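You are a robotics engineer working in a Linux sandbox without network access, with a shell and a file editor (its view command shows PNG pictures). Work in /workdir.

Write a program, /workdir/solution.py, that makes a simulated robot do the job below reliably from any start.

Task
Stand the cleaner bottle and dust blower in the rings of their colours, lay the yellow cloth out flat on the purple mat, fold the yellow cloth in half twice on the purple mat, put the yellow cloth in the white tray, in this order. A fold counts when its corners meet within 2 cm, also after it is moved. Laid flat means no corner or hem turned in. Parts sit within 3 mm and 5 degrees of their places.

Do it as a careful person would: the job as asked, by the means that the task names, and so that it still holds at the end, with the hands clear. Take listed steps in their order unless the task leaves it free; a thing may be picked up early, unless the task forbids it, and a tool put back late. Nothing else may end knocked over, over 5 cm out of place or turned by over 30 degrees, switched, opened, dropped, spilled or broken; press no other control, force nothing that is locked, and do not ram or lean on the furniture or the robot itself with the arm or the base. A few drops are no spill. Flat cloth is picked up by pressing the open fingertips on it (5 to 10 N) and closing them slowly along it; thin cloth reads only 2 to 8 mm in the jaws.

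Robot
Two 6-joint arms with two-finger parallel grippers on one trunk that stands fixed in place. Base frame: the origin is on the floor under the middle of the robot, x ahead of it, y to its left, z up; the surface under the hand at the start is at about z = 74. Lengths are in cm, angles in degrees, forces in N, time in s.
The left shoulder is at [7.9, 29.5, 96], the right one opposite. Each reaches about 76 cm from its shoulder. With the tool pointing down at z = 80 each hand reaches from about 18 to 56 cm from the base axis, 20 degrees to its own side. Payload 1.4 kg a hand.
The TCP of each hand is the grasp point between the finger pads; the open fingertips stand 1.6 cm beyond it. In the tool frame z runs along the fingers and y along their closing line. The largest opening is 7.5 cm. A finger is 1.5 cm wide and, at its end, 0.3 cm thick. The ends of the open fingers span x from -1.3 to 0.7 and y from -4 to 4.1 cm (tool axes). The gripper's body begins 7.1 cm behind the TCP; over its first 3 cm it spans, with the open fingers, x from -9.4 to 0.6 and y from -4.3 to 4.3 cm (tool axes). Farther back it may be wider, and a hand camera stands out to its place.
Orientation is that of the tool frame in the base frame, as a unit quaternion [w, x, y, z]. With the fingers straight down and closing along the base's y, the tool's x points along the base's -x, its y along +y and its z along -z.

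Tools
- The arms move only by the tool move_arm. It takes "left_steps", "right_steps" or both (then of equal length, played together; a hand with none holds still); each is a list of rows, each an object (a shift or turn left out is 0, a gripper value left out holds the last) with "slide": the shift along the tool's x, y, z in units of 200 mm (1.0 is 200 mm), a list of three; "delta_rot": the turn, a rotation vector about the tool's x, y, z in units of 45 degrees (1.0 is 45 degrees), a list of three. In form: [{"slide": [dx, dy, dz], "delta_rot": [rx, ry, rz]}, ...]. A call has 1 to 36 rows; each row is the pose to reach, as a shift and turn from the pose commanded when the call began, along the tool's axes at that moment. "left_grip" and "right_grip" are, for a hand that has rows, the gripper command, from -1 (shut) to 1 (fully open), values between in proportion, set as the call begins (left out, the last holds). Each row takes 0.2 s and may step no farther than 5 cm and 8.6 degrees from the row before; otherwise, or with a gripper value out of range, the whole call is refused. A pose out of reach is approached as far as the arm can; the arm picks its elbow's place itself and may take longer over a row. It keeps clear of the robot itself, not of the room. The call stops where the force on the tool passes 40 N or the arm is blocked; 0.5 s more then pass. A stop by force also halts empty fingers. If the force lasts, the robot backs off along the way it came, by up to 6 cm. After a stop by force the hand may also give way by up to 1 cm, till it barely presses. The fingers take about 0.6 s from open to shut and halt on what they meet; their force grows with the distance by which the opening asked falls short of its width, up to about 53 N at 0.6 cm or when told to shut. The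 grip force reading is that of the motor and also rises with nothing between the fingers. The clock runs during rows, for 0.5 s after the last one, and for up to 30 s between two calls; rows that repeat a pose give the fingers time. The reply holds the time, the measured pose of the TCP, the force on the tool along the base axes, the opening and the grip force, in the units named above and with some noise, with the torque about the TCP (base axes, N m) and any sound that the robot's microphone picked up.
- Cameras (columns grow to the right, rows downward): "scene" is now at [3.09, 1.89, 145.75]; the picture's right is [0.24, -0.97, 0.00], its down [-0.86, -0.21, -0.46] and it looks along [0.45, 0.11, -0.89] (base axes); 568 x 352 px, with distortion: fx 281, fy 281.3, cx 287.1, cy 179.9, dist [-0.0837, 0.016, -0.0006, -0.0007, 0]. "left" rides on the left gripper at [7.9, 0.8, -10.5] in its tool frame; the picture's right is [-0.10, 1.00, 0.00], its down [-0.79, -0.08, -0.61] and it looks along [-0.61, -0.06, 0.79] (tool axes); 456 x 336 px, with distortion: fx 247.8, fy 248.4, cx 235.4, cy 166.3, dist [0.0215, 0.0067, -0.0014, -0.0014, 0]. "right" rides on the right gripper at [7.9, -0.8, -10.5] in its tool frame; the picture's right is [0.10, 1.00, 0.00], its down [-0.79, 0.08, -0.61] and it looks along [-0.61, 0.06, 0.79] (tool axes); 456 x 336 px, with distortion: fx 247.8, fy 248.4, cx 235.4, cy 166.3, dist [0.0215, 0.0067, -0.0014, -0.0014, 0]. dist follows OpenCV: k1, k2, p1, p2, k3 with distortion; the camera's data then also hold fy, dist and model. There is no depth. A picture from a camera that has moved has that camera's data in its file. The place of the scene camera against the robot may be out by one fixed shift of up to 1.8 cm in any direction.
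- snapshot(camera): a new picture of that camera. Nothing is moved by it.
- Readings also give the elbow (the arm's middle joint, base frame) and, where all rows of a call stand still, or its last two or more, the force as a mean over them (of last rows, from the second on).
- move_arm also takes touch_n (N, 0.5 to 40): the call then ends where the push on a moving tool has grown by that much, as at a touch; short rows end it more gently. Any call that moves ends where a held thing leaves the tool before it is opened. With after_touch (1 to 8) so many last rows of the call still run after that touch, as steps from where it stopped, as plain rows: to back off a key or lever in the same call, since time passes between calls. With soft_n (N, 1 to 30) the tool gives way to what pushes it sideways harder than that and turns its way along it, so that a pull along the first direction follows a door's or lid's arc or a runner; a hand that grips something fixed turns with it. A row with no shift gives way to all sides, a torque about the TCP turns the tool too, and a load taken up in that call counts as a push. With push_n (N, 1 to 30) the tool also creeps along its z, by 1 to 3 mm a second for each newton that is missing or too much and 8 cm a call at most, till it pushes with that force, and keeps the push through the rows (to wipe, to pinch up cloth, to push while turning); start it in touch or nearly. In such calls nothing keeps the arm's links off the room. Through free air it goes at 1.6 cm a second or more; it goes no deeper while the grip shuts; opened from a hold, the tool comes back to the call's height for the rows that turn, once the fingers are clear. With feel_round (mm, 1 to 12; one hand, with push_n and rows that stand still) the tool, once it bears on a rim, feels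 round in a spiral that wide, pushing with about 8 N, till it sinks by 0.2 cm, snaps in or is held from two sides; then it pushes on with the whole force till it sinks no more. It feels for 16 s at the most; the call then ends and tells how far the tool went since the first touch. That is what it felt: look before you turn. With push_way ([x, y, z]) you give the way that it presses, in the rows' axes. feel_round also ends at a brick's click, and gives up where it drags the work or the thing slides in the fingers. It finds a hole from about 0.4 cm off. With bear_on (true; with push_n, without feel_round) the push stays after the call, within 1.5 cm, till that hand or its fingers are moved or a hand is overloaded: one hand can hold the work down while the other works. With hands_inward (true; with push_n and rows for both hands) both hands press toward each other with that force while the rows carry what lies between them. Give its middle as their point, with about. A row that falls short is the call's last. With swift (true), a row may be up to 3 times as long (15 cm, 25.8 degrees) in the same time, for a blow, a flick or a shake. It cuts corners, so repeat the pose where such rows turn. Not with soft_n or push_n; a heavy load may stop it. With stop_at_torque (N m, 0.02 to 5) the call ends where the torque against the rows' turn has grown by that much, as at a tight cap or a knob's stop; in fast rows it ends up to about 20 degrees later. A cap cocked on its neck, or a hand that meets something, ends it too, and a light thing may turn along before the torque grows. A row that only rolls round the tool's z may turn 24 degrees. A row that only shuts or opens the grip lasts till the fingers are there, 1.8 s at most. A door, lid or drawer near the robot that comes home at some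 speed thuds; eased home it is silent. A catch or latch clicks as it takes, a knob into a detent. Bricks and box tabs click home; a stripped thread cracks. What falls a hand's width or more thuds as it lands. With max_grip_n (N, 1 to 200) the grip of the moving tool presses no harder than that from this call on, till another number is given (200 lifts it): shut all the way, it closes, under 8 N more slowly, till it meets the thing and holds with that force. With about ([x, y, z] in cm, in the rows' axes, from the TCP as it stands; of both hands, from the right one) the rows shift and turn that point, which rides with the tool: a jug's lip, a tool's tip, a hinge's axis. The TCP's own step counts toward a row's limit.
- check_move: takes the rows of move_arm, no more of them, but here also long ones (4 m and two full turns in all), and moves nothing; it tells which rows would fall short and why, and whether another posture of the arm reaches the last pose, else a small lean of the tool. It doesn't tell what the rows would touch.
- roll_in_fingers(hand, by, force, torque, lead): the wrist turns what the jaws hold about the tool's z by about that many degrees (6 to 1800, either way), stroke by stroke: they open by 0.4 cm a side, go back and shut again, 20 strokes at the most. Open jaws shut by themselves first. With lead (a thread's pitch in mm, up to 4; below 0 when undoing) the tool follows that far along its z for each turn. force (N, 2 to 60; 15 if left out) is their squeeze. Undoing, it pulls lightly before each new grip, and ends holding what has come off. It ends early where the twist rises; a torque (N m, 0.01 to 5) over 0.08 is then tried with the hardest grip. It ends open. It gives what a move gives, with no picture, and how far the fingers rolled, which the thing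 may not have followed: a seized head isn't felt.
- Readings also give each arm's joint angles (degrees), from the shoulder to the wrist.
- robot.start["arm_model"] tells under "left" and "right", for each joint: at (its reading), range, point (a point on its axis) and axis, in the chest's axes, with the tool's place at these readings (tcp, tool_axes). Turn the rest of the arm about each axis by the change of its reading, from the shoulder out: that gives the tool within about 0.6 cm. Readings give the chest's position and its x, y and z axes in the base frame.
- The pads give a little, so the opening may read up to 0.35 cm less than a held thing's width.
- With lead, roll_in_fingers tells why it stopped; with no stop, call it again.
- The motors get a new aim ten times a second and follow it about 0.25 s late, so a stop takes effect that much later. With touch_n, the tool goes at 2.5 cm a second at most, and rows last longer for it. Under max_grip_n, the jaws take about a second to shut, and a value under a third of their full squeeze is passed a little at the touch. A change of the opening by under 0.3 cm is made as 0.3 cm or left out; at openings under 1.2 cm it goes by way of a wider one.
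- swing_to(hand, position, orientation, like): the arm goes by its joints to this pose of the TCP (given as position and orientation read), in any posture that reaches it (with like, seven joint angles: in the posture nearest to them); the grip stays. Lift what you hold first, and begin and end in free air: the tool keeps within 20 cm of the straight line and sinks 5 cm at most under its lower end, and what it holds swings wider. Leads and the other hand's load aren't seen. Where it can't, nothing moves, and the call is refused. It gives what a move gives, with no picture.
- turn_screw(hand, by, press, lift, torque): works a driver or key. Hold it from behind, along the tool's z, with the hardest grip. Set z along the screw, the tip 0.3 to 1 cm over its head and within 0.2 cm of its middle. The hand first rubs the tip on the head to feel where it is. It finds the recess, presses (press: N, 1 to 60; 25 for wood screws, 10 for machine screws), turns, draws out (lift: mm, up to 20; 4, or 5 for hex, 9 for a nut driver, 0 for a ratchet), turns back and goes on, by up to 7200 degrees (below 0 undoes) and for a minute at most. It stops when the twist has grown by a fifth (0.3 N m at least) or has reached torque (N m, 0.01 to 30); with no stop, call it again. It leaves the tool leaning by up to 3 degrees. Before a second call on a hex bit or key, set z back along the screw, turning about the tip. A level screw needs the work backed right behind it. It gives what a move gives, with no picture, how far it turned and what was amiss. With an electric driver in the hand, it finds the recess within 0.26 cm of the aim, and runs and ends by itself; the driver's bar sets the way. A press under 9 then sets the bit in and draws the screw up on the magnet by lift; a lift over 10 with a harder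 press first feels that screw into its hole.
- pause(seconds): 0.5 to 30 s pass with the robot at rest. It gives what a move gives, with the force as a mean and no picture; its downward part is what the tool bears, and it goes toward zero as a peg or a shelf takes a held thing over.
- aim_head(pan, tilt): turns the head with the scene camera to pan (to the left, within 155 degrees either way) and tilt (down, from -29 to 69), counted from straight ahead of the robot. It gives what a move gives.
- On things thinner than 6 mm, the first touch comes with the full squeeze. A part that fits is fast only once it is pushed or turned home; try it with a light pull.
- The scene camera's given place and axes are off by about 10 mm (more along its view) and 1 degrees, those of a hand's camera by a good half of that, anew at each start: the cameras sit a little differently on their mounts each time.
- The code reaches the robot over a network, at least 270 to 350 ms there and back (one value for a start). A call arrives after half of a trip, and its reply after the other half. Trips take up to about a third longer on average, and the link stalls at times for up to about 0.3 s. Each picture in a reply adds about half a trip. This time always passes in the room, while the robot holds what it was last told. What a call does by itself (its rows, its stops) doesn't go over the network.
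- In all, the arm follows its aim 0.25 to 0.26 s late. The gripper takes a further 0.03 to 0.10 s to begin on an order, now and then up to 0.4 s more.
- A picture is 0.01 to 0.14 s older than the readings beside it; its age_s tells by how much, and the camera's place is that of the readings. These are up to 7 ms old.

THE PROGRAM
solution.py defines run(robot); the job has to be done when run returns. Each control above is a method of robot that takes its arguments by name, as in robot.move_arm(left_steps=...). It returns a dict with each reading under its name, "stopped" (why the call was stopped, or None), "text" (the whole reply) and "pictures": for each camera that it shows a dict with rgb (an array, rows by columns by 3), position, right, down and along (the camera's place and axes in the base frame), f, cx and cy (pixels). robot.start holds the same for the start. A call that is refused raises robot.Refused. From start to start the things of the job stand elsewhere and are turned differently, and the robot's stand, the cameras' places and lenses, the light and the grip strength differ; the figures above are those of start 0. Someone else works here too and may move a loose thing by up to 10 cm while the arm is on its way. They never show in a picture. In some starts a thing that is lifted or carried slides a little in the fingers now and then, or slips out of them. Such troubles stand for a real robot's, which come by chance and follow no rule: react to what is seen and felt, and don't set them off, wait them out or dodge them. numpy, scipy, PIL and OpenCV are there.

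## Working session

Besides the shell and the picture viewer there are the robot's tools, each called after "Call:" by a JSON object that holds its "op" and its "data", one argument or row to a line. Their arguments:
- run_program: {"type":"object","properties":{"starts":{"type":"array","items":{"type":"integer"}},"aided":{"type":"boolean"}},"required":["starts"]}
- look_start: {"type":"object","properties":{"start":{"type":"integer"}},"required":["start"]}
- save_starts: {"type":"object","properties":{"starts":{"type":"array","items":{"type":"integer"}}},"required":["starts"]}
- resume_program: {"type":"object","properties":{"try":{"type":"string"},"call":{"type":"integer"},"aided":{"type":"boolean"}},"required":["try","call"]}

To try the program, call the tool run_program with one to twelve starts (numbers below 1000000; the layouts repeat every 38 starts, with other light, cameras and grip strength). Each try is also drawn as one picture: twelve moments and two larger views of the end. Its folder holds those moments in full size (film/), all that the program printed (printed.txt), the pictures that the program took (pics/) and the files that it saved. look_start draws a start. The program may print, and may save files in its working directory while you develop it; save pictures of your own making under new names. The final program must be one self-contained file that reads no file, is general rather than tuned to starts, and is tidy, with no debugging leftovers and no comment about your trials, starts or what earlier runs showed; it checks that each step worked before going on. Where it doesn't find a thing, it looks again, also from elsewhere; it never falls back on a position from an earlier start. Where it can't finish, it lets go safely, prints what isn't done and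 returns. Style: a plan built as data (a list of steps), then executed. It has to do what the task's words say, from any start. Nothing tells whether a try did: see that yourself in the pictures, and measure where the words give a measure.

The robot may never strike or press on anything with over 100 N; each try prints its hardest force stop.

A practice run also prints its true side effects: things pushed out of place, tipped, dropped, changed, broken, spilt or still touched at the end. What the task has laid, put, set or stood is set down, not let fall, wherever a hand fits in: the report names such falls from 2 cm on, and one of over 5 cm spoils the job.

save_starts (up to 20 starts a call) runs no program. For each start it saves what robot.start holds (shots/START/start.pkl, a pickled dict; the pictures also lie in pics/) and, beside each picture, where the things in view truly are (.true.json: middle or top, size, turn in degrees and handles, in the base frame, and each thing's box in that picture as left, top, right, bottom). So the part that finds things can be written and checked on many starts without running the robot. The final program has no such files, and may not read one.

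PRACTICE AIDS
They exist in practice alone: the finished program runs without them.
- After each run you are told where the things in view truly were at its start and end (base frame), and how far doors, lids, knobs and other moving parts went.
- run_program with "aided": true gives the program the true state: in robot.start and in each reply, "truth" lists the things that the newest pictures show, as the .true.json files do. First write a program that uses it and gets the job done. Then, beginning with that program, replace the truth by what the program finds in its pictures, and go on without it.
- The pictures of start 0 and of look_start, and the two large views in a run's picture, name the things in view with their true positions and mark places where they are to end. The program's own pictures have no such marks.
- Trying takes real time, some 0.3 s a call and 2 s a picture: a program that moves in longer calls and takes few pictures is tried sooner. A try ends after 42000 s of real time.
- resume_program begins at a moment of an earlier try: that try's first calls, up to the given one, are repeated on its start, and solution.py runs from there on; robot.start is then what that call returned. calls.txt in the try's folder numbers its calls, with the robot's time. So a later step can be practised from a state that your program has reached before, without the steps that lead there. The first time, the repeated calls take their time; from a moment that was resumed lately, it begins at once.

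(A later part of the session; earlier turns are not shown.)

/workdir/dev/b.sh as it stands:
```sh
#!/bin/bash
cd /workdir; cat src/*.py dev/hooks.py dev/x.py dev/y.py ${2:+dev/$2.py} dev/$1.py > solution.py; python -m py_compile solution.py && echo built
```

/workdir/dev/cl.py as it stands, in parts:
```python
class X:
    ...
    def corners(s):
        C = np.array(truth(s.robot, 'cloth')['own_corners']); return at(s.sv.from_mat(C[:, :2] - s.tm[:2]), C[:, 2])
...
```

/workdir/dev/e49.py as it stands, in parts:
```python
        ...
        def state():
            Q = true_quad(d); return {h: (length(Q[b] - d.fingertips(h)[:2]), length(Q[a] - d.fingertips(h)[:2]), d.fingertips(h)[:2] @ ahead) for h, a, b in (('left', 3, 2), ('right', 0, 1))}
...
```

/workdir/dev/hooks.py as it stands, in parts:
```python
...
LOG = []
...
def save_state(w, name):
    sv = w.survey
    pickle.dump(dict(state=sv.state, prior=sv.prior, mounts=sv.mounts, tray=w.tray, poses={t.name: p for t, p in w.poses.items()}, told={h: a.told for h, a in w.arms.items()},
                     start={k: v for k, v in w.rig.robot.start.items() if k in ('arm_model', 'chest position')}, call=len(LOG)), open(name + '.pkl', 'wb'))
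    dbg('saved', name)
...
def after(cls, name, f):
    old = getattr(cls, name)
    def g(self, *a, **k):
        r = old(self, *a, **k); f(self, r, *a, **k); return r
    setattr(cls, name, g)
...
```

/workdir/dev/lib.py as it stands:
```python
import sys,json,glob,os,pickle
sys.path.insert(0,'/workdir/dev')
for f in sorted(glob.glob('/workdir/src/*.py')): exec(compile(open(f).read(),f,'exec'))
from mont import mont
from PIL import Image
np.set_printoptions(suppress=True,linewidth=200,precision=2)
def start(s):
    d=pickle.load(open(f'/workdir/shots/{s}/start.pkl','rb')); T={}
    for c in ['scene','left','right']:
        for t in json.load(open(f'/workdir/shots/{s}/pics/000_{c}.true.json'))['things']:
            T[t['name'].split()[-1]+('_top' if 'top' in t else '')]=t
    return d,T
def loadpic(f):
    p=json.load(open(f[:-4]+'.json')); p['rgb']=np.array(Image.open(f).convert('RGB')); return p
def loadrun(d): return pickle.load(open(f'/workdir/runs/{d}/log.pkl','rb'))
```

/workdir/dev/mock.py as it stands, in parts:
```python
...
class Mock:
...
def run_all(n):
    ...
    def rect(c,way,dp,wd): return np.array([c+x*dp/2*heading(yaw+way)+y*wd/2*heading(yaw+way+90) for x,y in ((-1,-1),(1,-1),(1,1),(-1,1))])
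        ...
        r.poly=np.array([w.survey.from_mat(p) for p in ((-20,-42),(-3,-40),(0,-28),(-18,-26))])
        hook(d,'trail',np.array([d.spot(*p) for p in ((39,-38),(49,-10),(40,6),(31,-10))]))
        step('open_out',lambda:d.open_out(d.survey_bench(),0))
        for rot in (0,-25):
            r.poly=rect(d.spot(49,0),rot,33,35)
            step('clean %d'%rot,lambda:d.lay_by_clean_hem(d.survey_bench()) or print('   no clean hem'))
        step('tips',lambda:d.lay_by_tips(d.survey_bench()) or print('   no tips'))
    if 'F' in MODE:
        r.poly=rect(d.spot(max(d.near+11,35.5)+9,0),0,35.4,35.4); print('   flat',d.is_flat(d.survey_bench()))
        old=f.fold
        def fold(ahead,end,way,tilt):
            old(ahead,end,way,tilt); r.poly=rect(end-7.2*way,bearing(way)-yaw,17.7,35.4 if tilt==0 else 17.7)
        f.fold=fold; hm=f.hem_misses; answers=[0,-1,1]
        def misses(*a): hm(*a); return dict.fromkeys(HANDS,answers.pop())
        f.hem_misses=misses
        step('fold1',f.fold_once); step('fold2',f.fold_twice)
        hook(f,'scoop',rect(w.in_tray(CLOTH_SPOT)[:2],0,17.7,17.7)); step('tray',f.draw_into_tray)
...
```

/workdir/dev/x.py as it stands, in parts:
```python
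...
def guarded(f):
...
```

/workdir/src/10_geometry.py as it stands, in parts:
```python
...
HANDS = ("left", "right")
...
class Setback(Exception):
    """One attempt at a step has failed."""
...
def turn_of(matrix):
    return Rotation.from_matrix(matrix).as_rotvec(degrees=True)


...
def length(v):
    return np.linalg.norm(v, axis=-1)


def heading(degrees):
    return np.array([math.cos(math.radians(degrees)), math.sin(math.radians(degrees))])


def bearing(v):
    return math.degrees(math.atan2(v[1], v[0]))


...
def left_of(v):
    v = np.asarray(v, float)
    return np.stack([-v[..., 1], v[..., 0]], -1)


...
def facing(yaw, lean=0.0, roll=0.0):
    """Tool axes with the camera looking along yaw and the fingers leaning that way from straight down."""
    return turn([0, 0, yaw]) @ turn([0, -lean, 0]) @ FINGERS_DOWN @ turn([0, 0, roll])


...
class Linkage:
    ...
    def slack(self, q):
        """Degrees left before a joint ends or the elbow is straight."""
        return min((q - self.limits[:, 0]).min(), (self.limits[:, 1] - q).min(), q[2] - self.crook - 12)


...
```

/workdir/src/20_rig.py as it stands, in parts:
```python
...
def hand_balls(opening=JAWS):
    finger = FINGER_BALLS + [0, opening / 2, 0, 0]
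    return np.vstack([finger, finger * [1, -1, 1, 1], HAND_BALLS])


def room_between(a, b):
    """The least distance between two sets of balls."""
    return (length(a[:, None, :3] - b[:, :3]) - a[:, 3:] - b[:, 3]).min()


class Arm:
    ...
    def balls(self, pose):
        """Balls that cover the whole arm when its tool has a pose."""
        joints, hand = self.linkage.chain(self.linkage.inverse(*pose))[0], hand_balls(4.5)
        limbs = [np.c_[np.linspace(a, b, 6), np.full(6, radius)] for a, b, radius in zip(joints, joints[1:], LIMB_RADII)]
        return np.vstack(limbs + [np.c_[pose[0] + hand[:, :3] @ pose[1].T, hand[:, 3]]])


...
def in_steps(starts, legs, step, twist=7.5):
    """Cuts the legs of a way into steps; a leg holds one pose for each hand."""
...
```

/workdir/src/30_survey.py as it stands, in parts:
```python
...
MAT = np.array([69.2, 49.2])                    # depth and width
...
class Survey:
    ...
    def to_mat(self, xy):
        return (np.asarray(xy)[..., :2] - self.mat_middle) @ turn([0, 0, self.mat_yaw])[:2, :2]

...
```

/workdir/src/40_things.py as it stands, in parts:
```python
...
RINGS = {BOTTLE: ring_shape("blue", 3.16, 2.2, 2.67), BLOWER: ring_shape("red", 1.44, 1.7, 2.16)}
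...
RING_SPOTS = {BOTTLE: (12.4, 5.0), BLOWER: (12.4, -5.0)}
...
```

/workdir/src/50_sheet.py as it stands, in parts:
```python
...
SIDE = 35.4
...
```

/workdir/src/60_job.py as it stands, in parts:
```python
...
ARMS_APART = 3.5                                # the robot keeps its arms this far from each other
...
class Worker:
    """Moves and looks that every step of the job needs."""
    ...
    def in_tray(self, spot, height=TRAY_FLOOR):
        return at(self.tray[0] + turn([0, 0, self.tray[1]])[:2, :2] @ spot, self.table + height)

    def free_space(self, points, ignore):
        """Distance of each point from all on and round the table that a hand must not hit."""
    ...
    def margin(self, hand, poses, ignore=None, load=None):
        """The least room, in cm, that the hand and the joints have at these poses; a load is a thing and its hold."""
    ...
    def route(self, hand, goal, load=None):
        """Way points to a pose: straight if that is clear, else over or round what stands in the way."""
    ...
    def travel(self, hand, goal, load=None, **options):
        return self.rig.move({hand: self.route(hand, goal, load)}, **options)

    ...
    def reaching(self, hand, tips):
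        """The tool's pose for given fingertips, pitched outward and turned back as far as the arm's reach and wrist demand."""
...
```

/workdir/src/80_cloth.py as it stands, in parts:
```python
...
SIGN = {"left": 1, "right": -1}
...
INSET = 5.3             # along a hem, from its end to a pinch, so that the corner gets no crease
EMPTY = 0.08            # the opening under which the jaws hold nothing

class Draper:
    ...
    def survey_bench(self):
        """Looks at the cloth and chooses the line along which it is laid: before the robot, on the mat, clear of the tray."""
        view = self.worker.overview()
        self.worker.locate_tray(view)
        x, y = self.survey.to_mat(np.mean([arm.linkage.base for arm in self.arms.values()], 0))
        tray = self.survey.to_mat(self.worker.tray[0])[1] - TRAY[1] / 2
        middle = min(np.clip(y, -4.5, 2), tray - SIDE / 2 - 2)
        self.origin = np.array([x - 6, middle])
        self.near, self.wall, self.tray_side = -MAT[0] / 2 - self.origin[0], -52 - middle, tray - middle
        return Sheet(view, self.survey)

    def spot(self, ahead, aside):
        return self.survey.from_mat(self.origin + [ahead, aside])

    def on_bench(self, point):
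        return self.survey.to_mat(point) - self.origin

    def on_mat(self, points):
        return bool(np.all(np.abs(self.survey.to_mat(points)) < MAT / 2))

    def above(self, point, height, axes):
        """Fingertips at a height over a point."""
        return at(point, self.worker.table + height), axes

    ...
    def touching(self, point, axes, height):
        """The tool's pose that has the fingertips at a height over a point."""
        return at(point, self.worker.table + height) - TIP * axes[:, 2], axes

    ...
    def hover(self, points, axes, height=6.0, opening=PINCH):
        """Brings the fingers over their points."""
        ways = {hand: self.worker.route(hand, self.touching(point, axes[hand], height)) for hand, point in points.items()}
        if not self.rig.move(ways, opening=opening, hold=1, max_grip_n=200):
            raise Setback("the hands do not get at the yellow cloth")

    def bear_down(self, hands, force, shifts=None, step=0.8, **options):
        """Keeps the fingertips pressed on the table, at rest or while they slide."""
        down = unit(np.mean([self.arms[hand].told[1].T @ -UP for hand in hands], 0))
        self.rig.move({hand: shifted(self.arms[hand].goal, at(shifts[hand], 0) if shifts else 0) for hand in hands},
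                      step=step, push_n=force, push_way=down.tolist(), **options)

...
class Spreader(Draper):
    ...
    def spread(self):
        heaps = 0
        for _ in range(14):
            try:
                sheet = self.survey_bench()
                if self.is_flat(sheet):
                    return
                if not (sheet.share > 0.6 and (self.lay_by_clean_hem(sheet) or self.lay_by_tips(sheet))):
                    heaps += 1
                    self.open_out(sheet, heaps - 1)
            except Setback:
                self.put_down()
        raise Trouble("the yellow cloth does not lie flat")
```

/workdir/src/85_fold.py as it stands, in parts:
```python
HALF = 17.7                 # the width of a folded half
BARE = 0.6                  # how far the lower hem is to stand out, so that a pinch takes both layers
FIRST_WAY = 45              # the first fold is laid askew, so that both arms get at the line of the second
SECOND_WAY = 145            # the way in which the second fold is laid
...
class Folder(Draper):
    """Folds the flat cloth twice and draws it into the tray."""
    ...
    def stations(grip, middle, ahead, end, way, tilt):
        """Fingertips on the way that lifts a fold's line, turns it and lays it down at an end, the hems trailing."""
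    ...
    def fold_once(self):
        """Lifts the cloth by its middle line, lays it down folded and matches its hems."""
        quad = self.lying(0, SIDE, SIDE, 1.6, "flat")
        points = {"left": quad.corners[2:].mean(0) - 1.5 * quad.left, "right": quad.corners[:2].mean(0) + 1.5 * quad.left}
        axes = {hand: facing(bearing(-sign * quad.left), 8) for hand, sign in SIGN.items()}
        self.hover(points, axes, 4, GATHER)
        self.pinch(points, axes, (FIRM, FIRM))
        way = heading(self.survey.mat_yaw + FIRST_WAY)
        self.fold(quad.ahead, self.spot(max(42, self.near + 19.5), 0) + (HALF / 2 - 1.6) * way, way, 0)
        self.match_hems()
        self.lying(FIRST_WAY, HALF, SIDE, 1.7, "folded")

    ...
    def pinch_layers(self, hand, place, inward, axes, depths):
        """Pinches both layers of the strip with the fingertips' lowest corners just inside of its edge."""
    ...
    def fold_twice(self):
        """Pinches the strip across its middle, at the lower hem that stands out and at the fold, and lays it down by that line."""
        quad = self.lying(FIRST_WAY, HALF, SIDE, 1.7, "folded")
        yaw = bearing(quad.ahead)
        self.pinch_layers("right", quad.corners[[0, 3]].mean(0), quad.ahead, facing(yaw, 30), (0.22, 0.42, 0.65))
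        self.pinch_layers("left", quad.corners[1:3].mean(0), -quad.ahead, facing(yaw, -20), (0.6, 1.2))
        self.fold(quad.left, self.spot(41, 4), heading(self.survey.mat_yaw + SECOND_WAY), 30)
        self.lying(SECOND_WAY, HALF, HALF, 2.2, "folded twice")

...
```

```bash
cd /workdir && cat > dev/k8.py <<'E'
# margins of the fold poses for a choice of strip centre, way and spine posture
exec(open('/workdir/dev/mock.py').read().split('def run_all')[0])
def setup(n):
    r=Mock(n); w=r.w=Worker(r); T=r.T
    w.survey.state[33:36]=*T['mat_top']['top'][:2],0
    tr=T.get('tray') or T.get('tray_top'); w.tray=(np.array((tr.get('centre') or tr['top'])[:2]),0); w.locate_tray=lambda v:True
    for t in RINGS: w.poses[t]=w.in_tray(RING_SPOTS[t]),np.eye(3)
    return w,Folder(w)
def rate(w,P):
    out=[]
    for h in HANDS:
        b=hand_balls(2); pts=P[h][0]+b[:,:3]@P[h][1].T
        out+=[(w.free_space(pts,None)-b[:,3]).min(), w.arms[h].slack(P[h])/4]
    return out+[room_between(*[w.arms[h].balls(P[h]) for h in HANDS])-ARMS_APART]
def path(w,d,grips,ahead,end,way,tilt):
    mid=np.mean([g[0] for g in grips.values()],0)
    rows={h:[d.above(*r) for r in d.stations(grips[h],mid,ahead,end,way,tilt)] for h in HANDS}
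    st=[d.above(grips[h][0],0,grips[h][1]) for h in HANDS]
    R=[];dev=[]
    for a,b in in_steps(st,zip(rows['left'],rows['right']),6,15):
        P={'left':w.reaching('left',a),'right':w.reaching('right',b)}; R.append(rate(w,P)); dev.append([length(turn_of(P[h][1].T@t[1])) for h,t in zip(HANDS,(a,b))])
    return np.min(R,0),np.max(dev,0),np.array(dev[-1])
if __name__=='__main__':
  for n in (1,3,2,27,12,0,5,28):
    w,d=setup(n); mx,my=w.survey.mat_middle; ts=w.tray[0][1]-12.8; print('mat',mx,my)
    for beta in (45,52):
      way=heading(beta); ex=17.7*way[1]+8.85*way[0]; ey=17.7*way[0]+8.85*way[1]
      c=np.array([max(41,mx-34.6+ex+.7),min(3,min(my+24.6,ts-.5)-ey-.8)])
      y0=my+min(np.clip(-my,-4.5,2),ts-my-19.7); f=np.array([max(mx-34.6+11,35.5)+9,y0])
      m,dv,de=path(w,d,{h:(f+[0,s*16.2],facing(-s*90,8)) for h,s in SIGN.items()},heading(0),c+7.25*way,way,0)
      print('  beta',beta,'c',c,'fold1',m.round(1),dv.round(),de.round())
      for sw,sl in ((0,-20),(0,-13),(180,20),(180,12)):
        g={'right':(c-8.0*way,facing(beta,30)),'left':(c+7.7*way,facing(beta+sw,sl))}
        m0=np.min([rate(w,{h:d.touching(*g[h],z if h=='left' else 0) for h in HANDS}) for z in (0,4)],0)
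        m,dv,de=path(w,d,g,left_of(way),np.array([41,min(6,ts-22)]),heading(145),30)
        print('      ',sw,sl,'pinch',m0.round(1),'path',m.round(1),dv.round(),de.round(),flush=True)
E
python dev/k8.py
```

```text
mat 49.6 -1.4
  beta 45 c [41  3] fold1 [ 2.3  5.3 19.5  1.9 11.4] [ 0. 12.] [ 0. 12.]
       0 -20 pinch [ 5.3  3.4  6.1 12.5  3.4] path [2.9 1.8 4.4 6.5 1.9] [52.  0.] [0. 0.]
       0 -13 pinch [ 6.2  5.1  6.1 12.5  1.7] path [3.6 2.2 4.4 6.5 0.2] [49.  0.] [0. 0.]
       180 20 pinch [ 6.9  1.9  6.1 12.5  2. ] path [4.1 1.8 4.4 6.5 1.4] [44.  0.] [0. 0.]
       180 12 pinch [ 8.4  2.8  6.1 12.5  0.7] path [5.6 2.  4.4 6.5 0.2] [43.  0.] [0. 0.]
  beta 52 c [41  3] fold1 [ 0.9  5.  18.7  1.8 10.3] [ 0. 15.] [ 0. 15.]
       0 -20 pinch [ 4.   5.6  8.  12.7  3.4] path [2.9 1.8 4.4 6.5 2.4] [52.  0.] [0. 0.]
       0 -13 pinch [ 5.1  6.7  8.  12.7  1.7] path [3.6 1.8 4.4 6.5 0.7] [49.  0.] [0. 0.]
       180 20 pinch [ 5.4  3.6  8.  12.7  2. ] path [4.1 2.  4.4 6.5 1.6] [44.  0.] [0. 0.]
       180 12 pinch [ 7.2  4.6  8.  12.7  0.7] path [5.6 2.  4.4 6.5 0.4] [43.  0.] [0. 0.]
mat 49.6 3.6
  beta 45 c [41  3] fold1 [ 2.5  5.3 18.3  1.9 11.4] [ 0. 12.] [ 0. 12.]
       0 -20 pinch [10.2  3.4  6.1 12.5  3.4] path [3.9 1.8 4.4 6.5 1.8] [49.  0.] [0. 0.]
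       0 -13 pinch [10.9  5.1  6.1 12.5  1.7] path [4.5 2.1 4.4 6.5 0.1] [45.  0.] [0. 0.]
       180 20 pinch [11.1  1.9  6.1 12.5  2. ] path [4.6 1.8 4.4 6.5 1.3] [40.  0.] [0. 0.]
       180 12 pinch [12.5  2.8  6.1 12.5  0.7] path [6.1 1.8 4.4 6.5 0.2] [39.  0.] [0. 0.]
  beta 52 c [41  3] fold1 [ 0.9  5.  18.1  1.8 10.3] [ 0. 15.] [ 0. 15.]
       0 -20 pinch [ 8.9  5.6  8.  12.7  3.4] path [3.9 1.8 4.4 6.5 2.3] [49.  0.] [0. 0.]
       0 -13 pinch [ 9.7  6.7  8.  12.7  1.7] path [4.5 1.8 4.4 6.5 0.5] [45.  0.] [0. 0.]
       180 20 pinch [ 9.4  3.6  8.  12.7  2. ] path [4.6 1.8 4.4 6.5 1.4] [40.  0.] [0. 0.]
       180 12 pinch [11.1  4.6  8.  12.7  0.7] path [6.1 2.  4.4 6.5 0.2] [39.  0.] [0. 0.]
mat 49.6 8.6
  beta 45 c [41  3] fold1 [ 2.5  5.3 14.6  1.9 11.4] [ 0. 12.] [ 0. 12.]
       0 -20 pinch [15.1  3.4  6.1 12.5  3.4] path [8.7 1.8 4.4 6.5 1.8] [49.  0.] [0. 0.]
       0 -13 pinch [15.8  5.1  6.1 12.5  1.7] path [9.3 2.2 4.4 6.5 0.1] [45.  0.] [0. 0.]
       180 20 pinch [15.7  1.9  6.1 12.5  2. ] path [8.3 1.9 4.4 6.5 1.3] [40.  0.] [0. 0.]
       180 12 pinch [17.   2.8  6.1 12.5  0.7] path [9.6 1.8 4.4 6.5 0.2] [39.  0.] [0. 0.]
  beta 52 c [41  3] fold1 [ 0.9  5.  14.8  1.8 10.3] [ 0. 15.] [ 0. 15.]
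       0 -20 pinch [13.9  5.6  8.  12.7  3.4] path [8.7 1.8 4.4 6.5 2.3] [49.  0.] [0. 0.]
       0 -13 pinch [14.6  6.7  8.  12.7  1.7] path [9.3 1.8 4.4 6.5 0.5] [45.  0.] [0. 0.]
       180 20 pinch [14.   3.6  8.  12.7  2. ] path [8.3 1.9 4.4 6.5 1.4] [40.  0.] [0. 0.]
       180 12 pinch [15.5  4.6  8.  12.7  0.7] path [9.6 2.  4.4 6.5 0.2] [39.  0.] [0. 0.]
mat 54.6 -6.4
  beta 45 c [41.   -1.37] fold1 [ 1.7  4.9 20.7  1.9 10.7] [ 0. 12.] [0. 8.]
       0 -20 pinch [ 4.7  2.4  6.1 10.7  3.4] path [2.9 1.9 4.4 6.  2.3] [58.  0.] [0. 0.]
       0 -13 pinch [ 5.6  4.1  6.1 10.7  1.7] path [3.6 1.8 4.4 6.  0.5] [54.  0.] [0. 0.]
       180 20 pinch [ 6.   3.1  6.1 10.7  2. ] path [4.1 1.8 4.4 6.  1.7] [49.  0.] [0. 0.]
       180 12 pinch [ 7.8  4.   6.1 10.7  0.7] path [5.6 1.8 4.4 6.  0.5] [49.  0.] [0. 0.]
  beta 52 c [41.   -0.47] fold1 [ 0.9  4.5 18.2  1.8  8.3] [ 0. 18.] [ 0. 12.]
       0 -20 pinch [ 2.6  5.3  8.  11.3  3.4] path [2.9 1.9 4.4 6.  2.7] [58.  0.] [0. 0.]
       0 -13 pinch [ 3.7  6.3  8.  11.3  1.7] path [3.6 1.9 4.4 6.  0.9] [54.  0.] [0. 0.]
       180 20 pinch [ 4.3  4.6  8.  11.3  2. ] path [4.1 1.9 4.4 6.  2. ] [49.  0.] [0. 0.]
       180 12 pinch [ 6.2  5.5  8.  11.3  0.7] path [5.6 1.9 4.4 6.  0.7] [49.  0.] [0. 0.]
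mat 54.6 3.6
  beta 45 c [41  3] fold1 [ 2.5  5.3 18.3  1.9 11.4] [ 0. 12.] [ 0. 12.]
       0 -20 pinch [10.2  3.4  6.1 12.5  3.4] path [3.9 1.8 4.4 6.5 1.8] [49.  0.] [0. 0.]
       0 -13 pinch [10.9  5.1  6.1 12.5  1.7] path [4.5 2.2 4.4 6.5 0.1] [45.  0.] [0. 0.]
       180 20 pinch [10.8  1.9  6.1 12.5  2. ] path [4.6 1.8 4.4 6.5 1.3] [40.  0.] [0. 0.]
       180 12 pinch [12.4  2.8  6.1 12.5  0.7] path [6.1 1.8 4.4 6.5 0.2] [39.  0.] [0. 0.]
  beta 52 c [41  3] fold1 [ 0.9  5.  18.1  1.8 10.3] [ 0. 16.] [ 0. 16.]
       0 -20 pinch [ 8.9  5.6  8.  12.7  3.4] path [3.9 1.8 4.4 6.5 2.3] [49.  0.] [0. 0.]
       0 -13 pinch [ 9.7  6.7  8.  12.7  1.7] path [4.5 1.8 4.4 6.5 0.5] [45.  0.] [0. 0.]
       180 20 pinch [ 9.4  3.6  8.  12.7  2. ] path [4.6 1.8 4.4 6.5 1.4] [40.  0.] [0. 0.]
       180 12 pinch [11.1  4.5  8.  12.7  0.7] path [6.1 2.  4.4 6.5 0.2] [39.  0.] [0. 0.]
mat 54.6 8.6
  beta 45 c [41  3] fold1 [ 2.5  5.3 14.6  1.9 11.4] [ 0. 12.] [ 0. 12.]
       0 -20 pinch [15.1  3.4  6.1 12.5  3.4] path [8.7 1.8 4.4 6.5 1.8] [49.  0.] [0. 0.]
       0 -13 pinch [15.8  5.1  6.1 12.5  1.7] path [9.3 1.8 4.4 6.5 0.1] [45.  0.] [0. 0.]
       180 20 pinch [15.5  1.9  6.1 12.5  2. ] path [8.3 1.8 4.4 6.5 1.3] [40.  0.] [0. 0.]
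       180 12 pinch [16.9  2.8  6.1 12.5  0.7] path [9.6 1.8 4.4 6.5 0.2] [39.  0.] [0. 0.]
  beta 52 c [41  3] fold1 [ 0.9  5.  14.8  1.8 10.3] [ 0. 15.] [ 0. 15.]
       0 -20 pinch [13.9  5.6  8.  12.7  3.4] path [8.7 1.9 4.4 6.5 2.3] [49.  0.] [0. 0.]
       0 -13 pinch [14.6  6.7  8.  12.7  1.7] path [9.3 1.8 4.4 6.5 0.5] [45.  0.] [0. 0.]
       180 20 pinch [14.   3.6  8.  12.7  2. ] path [8.3 1.8 4.4 6.5 1.4] [40.  0.] [0. 0.]
       180 12 pinch [15.5  4.6  8.  12.7  0.7] path [9.6 2.  4.4 6.5 0.2] [39.  0.] [0. 0.]
mat 59.6 3.6
  beta 45 c [44.47  3.  ] fold1 [ 5.4  5.2 18.3  1.8 11.4] [ 0. 19.] [ 0. 19.]
       0 -20 pinch [10.2 -7.4  9.6 14.3  3.4] path [3.9 1.9 4.4 6.5 1.6] [49.  0.] [0. 0.]
       0 -13 pinch [10.9 -0.4  9.6 14.3  1.7] path [ 4.5  1.8  4.4  6.5 -0.2] [45.  0.] [0. 0.]
       180 20 pinch [10.8  1.4  9.6 14.3  2. ] path [4.6 1.9 4.4 6.5 1.2] [40.  0.] [0. 0.]
       180 12 pinch [12.4  2.3  9.6 14.3  0.7] path [6.1 2.  4.4 6.5 0.1] [39.  0.] [0. 0.]
  beta 52 c [45.1  3. ] fold1 [ 4.4  4.8 18.1  1.8  9.8] [ 0. 24.] [ 0. 24.]
       0 -20 pinch [ 8.9  0.9 12.1 15.   3.4] path [3.9 1.8 4.4 6.5 2.1] [49.  0.] [0. 0.]
       0 -13 pinch [ 9.7  3.6 12.1 15.   1.7] path [4.5 1.9 4.4 6.5 0.3] [45.  0.] [0. 0.]
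       180 20 pinch [ 9.4  3.1 12.1 15.   2. ] path [4.6 1.9 4.4 6.5 1.4] [40.  0.] [0. 0.]
       180 12 pinch [11.1  4.  12.1 15.   0.7] path [6.1 2.  4.4 6.5 0.2] [39.  0.] [0. 0.]
mat 54.6 8.6
  beta 45 c [41.   -4.17] fold1 [1.4 4.4 6.6 1.9 9. ] [ 0. 16.] [0. 6.]
       0 -20 pinch [ 4.3 -1.5  6.1  9.7  3.4] path [2.9 1.8 4.4 5.5 2.5] [63.  0.] [0. 0.]
       0 -13 pinch [5.2 2.7 6.1 9.7 1.7] path [3.6 1.9 4.4 5.5 0.7] [59.  0.] [0. 0.]
       180 20 pinch [5.7 3.8 6.1 9.7 2. ] path [4.1 2.  4.4 5.5 1.8] [54.  0.] [0. 0.]
       180 12 pinch [7.5 4.7 6.1 9.7 0.7] path [5.6 1.8 4.4 5.5 0.6] [53.  0.] [0. 0.]
  beta 52 c [41.   -3.27] fold1 [0.9 3.9 8.  1.8 6.5] [ 0. 22.] [ 0. 11.]
       0 -20 pinch [ 2.3  4.9  8.  10.4  3.4] path [2.9 1.8 4.4 5.5 2.9] [63.  0.] [0. 0.]
       0 -13 pinch [ 3.4  5.7  8.  10.4  1.7] path [3.6 1.9 4.4 5.5 1.1] [59.  0.] [0. 0.]
       180 20 pinch [ 4.1  5.4  8.  10.4  2. ] path [4.1 2.  4.4 5.5 2.1] [54.  0.] [0. 0.]
       180 12 pinch [ 6.   6.2  8.  10.4  0.7] path [5.6 1.8 4.4 5.5 0.8] [53.  0.] [0. 0.]
```

```bash
cd /workdir && python - <<'E'
s=open('src/80_cloth.py').read()
a=s.index("        ways = {hand: self.worker.route(hand, self.touching(point"); b=s.index("    def bear_down(")
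s=s[:a]+'''        goals = {hand: self.touching(point, axes[hand], height) for hand, point in points.items()}
        for hand in sorted(goals, key=lambda hand: -self.worker.margin(hand, [goals[hand]])):
            if not self.worker.travel(hand, goals[hand], opening=opening, hold=1, max_grip_n=200):
                raise Setback("the hands do not get at the yellow cloth")

'''+s[b:]
s=s.replace('''        self.near, self.wall, self.tray_side = -MAT[0] / 2 - self.origin[0], -52 - middle, tray - middle
''','''        self.near = -MAT[0] / 2 - self.origin[0]
        self.wall, self.mat_side, self.robot_line, self.tray_side = np.array([-52, -MAT[1] / 2, y, tray]) - middle
''')
s=s.replace('''        return bool(np.all(np.abs(self.survey.to_mat(points)) < MAT / 2))
''','''        """Whether points lie on the mat or, where the tray leaves too little of it free, just beside it."""
        ahead, aside = self.on_bench(points).T
        return ahead.min() > self.near and aside.min() > min(self.mat_side, -SIDE / 2 - 2.4) and aside.max() < self.tray_side - 0.5
''')
open('src/80_cloth.py','w').write(s)
s=open('src/85_fold.py').read()
s=s.replace("FIRST_WAY = 45 ","FIRST_WAY = 50 ")
s=s.replace('''        self.fold(quad.ahead, self.spot(max(42, self.near + 19.5), 0) + (HALF / 2 - 1.6) * way, way, 0)
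''','''        middle = self.spot(max(41.5, self.near + 20), min(self.robot_line + 4, self.tray_side - 20))
        self.fold(quad.ahead, middle + (HALF / 2 - 1.2) * way, way, 0)
''')
s=s.replace('''        self.fold(quad.left, self.spot(41, 4), heading''','''        end = self.spot(41, min(self.robot_line + 6, self.tray_side - 22))
        self.fold(quad.left, end, heading''')
open('src/85_fold.py','w').write(s)
s=open('dev/mock.py').read()
s=s.replace("rect(end-7.2*way","rect(end-7.6*way").replace("35.5)+9,0)","35.5)+12,0)")
open('dev/mock.py','w').write(s)
E
(python dev/mock.py FS 1 2 27 > /tmp/m1.txt 2>&1 & python dev/mock.py FS 0 5 28 > /tmp/m2.txt 2>&1; wait; cat /tmp/m1.txt /tmp/m2.txt)
```

```text
start 1 mat [49.6 -1.4] tray [-14.   38.3]
     hover<open_out<<lambda><step {'left free': '-0.5@3/19'}
   open_out ok 63s
   clean 0 ok 49s
   clean -25 ok 50s
   tips ok 40s
   flat True
     press<pinch<fold_once<step {'left free': '-0.0@2/3'}
     bear_down<settle<press<pinch<fold_once<step {'left free': '-0.0@0/4'}
     bear_down<settle<press<pinch<fold_once<step {'left free': '-0.0@0/4'}
     bear_down<pinch<fold_once<step {'left free': '-0.0@0/8'}
     pinch<fold_once<step {'left free': '-0.0@0/2'}
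   fold1 ok 103s
   fold2 ok 45s
   tray ok 35s
start 2 mat [49.6  8.6] tray [-14.   38.3]
   open_out ok 64s
   clean 0 ok 49s
   clean -25 ok 50s
   tips ok 40s
   flat True
   fold1 ok 103s
   fold2 ok 45s
   tray ok 36s
start 27 mat [54.6 -6.4] tray [-14.   38.3]
   open_out ok 64s
   clean 0 ok 49s
   clean -25 ok 50s
     hover<lay_by_tips<<lambda><step {'room': '-0.2@17/19'}
   tips ok 43s
   flat True
   fold1 ok 101s
   fold2 ok 46s
   tray ok 34s
start 0 mat [54.6  8.6] tray [-14.   38.3]
   open_out ok 63s
   clean 0 ok 49s
   clean -25 ok 50s
   tips ok 40s
   flat True
   fold1 ok 103s
   fold2 ok 45s
   tray ok 35s
start 5 mat [59.6  3.6] tray [-14.   38.3]
     hover<open_out<<lambda><step {'left free': '-0.5@3/19'}
   open_out ok 63s
   clean 0 ok 49s
   clean -25 ok 49s
   tips ok 40s
   flat True
     hover<match_hems<fold_once<step {'room': '-0.2@13/15', 'left free': '-0.0@3/15'}
     press<match_hems<fold_once<step {'room': '-0.2@0/1'}
     press<match_hems<fold_once<step {'room': '-0.2@1/3'}
     bear_down<settle<press<match_hems<fold_once<step {'room': '-0.2@0/4'}
     bear_down<settle<press<match_hems<fold_once<step {'room': '-0.2@0/4'}
     bear_down<slide<match_hems<fold_once<step {'room': '-0.2@1/3'}
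     bear_down<slide<match_hems<fold_once<step {'room': '-0.2@0/1'}
     rise<match_hems<fold_once<step {'room': '-0.2@1/3'}
   fold1 ok 101s
     hover<edge_near<pinch_layers<fold_twice<step {'left slack': '-5.7@15/17'}
     press<pinch_layers<fold_twice<step {'left slack': '-1.0@2/3'}
     press<pinch_layers<fold_twice<step {'left slack': '-0.8@0/3'}
     bear_down<settle<press<pinch_layers<fold_twice<step {'left slack': '-0.5@0/4'}
     bear_down<settle<press<pinch_layers<fold_twice<step {'left slack': '-0.4@0/4'}
     bear_down<pinch_layers<fold_twice<step {'left slack': '-0.4@0/8'}
   fold2 ok 45s
   tray ok 35s
start 28 mat [54.6  8.6] tray [-9.6 20.1]
   open_out ok 62s
   clean 0 ok 50s
   clean -25 ok 49s
     hover<lay_by_tips<<lambda><step {'room': '-0.0@17/19'}
   tips ok 43s
   flat True
   fold1 ok 101s
   fold2 ok 47s
   tray ok 35s
```

```bash
cd /workdir && python - <<'E'
s=open('src/85_fold.py').read()
s=s.replace('''        self.pinch_layers("left", quad.corners[1:3].mean(0), -quad.ahead, facing(yaw, -20), (0.6, 1.2))
''','''        axes = max(facing(yaw, -20), facing(yaw + 180, 20), key=lambda axes: min(self.arms["left"].slack(self.touching(spine, axes, 4)), 4))
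        self.pinch_layers("left", spine, -quad.ahead, axes, (0.6, 1.2))
''').replace('''        yaw = bearing(quad.ahead)
        self.pinch_layers("right"''','''        yaw, spine = bearing(quad.ahead), quad.corners[1:3].mean(0)
        self.pinch_layers("right"''')
open('src/85_fold.py','w').write(s)
s=open('src/80_cloth.py').read()
s=s.replace("for _ in range(14):","for _ in range(ROUNDS):").replace('''EMPTY = 0.08 ''','''ROUNDS = 14             # how often the cloth is laid down anew at most, till it lies flat
EMPTY = 0.08 ''')
open('src/80_cloth.py','w').write(s)
s=open('src/90_plan.py').read()
print(s[:200])
E
python dev/mock.py F 5 | tail -12
cat > dev/e30.py <<'E'
SETBACKS = 1; ROUNDS = 8
def _saved(name):
    def f(s, r, *a): save_state(s.worker, '%s%d' % (name, len(LOG)))
    return f
after(Folder, 'fold_once', _saved('strip')); after(Folder, 'fold_twice', _saved('packet'))
run = guarded(whole)
E
dev/b.sh e30
```

```text
# ---------------------------------------------------------------- the plan

# What is to be done, by whom and how, and how many steps to go back after a setback.
Step = collections.namedtuple("Step
   flat True
     hover<match_hems<fold_once<step {'room': '-0.2@13/15', 'left free': '-0.0@3/15'}
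     press<match_hems<fold_once<step {'room': '-0.2@0/1'}
     press<match_hems<fold_once<step {'room': '-0.2@1/3'}
     bear_down<settle<press<match_hems<fold_once<step {'room': '-0.2@0/4'}
     bear_down<settle<press<match_hems<fold_once<step {'room': '-0.2@0/4'}
     bear_down<slide<match_hems<fold_once<step {'room': '-0.2@1/3'}
     bear_down<slide<match_hems<fold_once<step {'room': '-0.2@0/1'}
     rise<match_hems<fold_once<step {'room': '-0.2@1/3'}
   fold1 ok 101s
   fold2 ok 48s
   tray ok 35s
built
```

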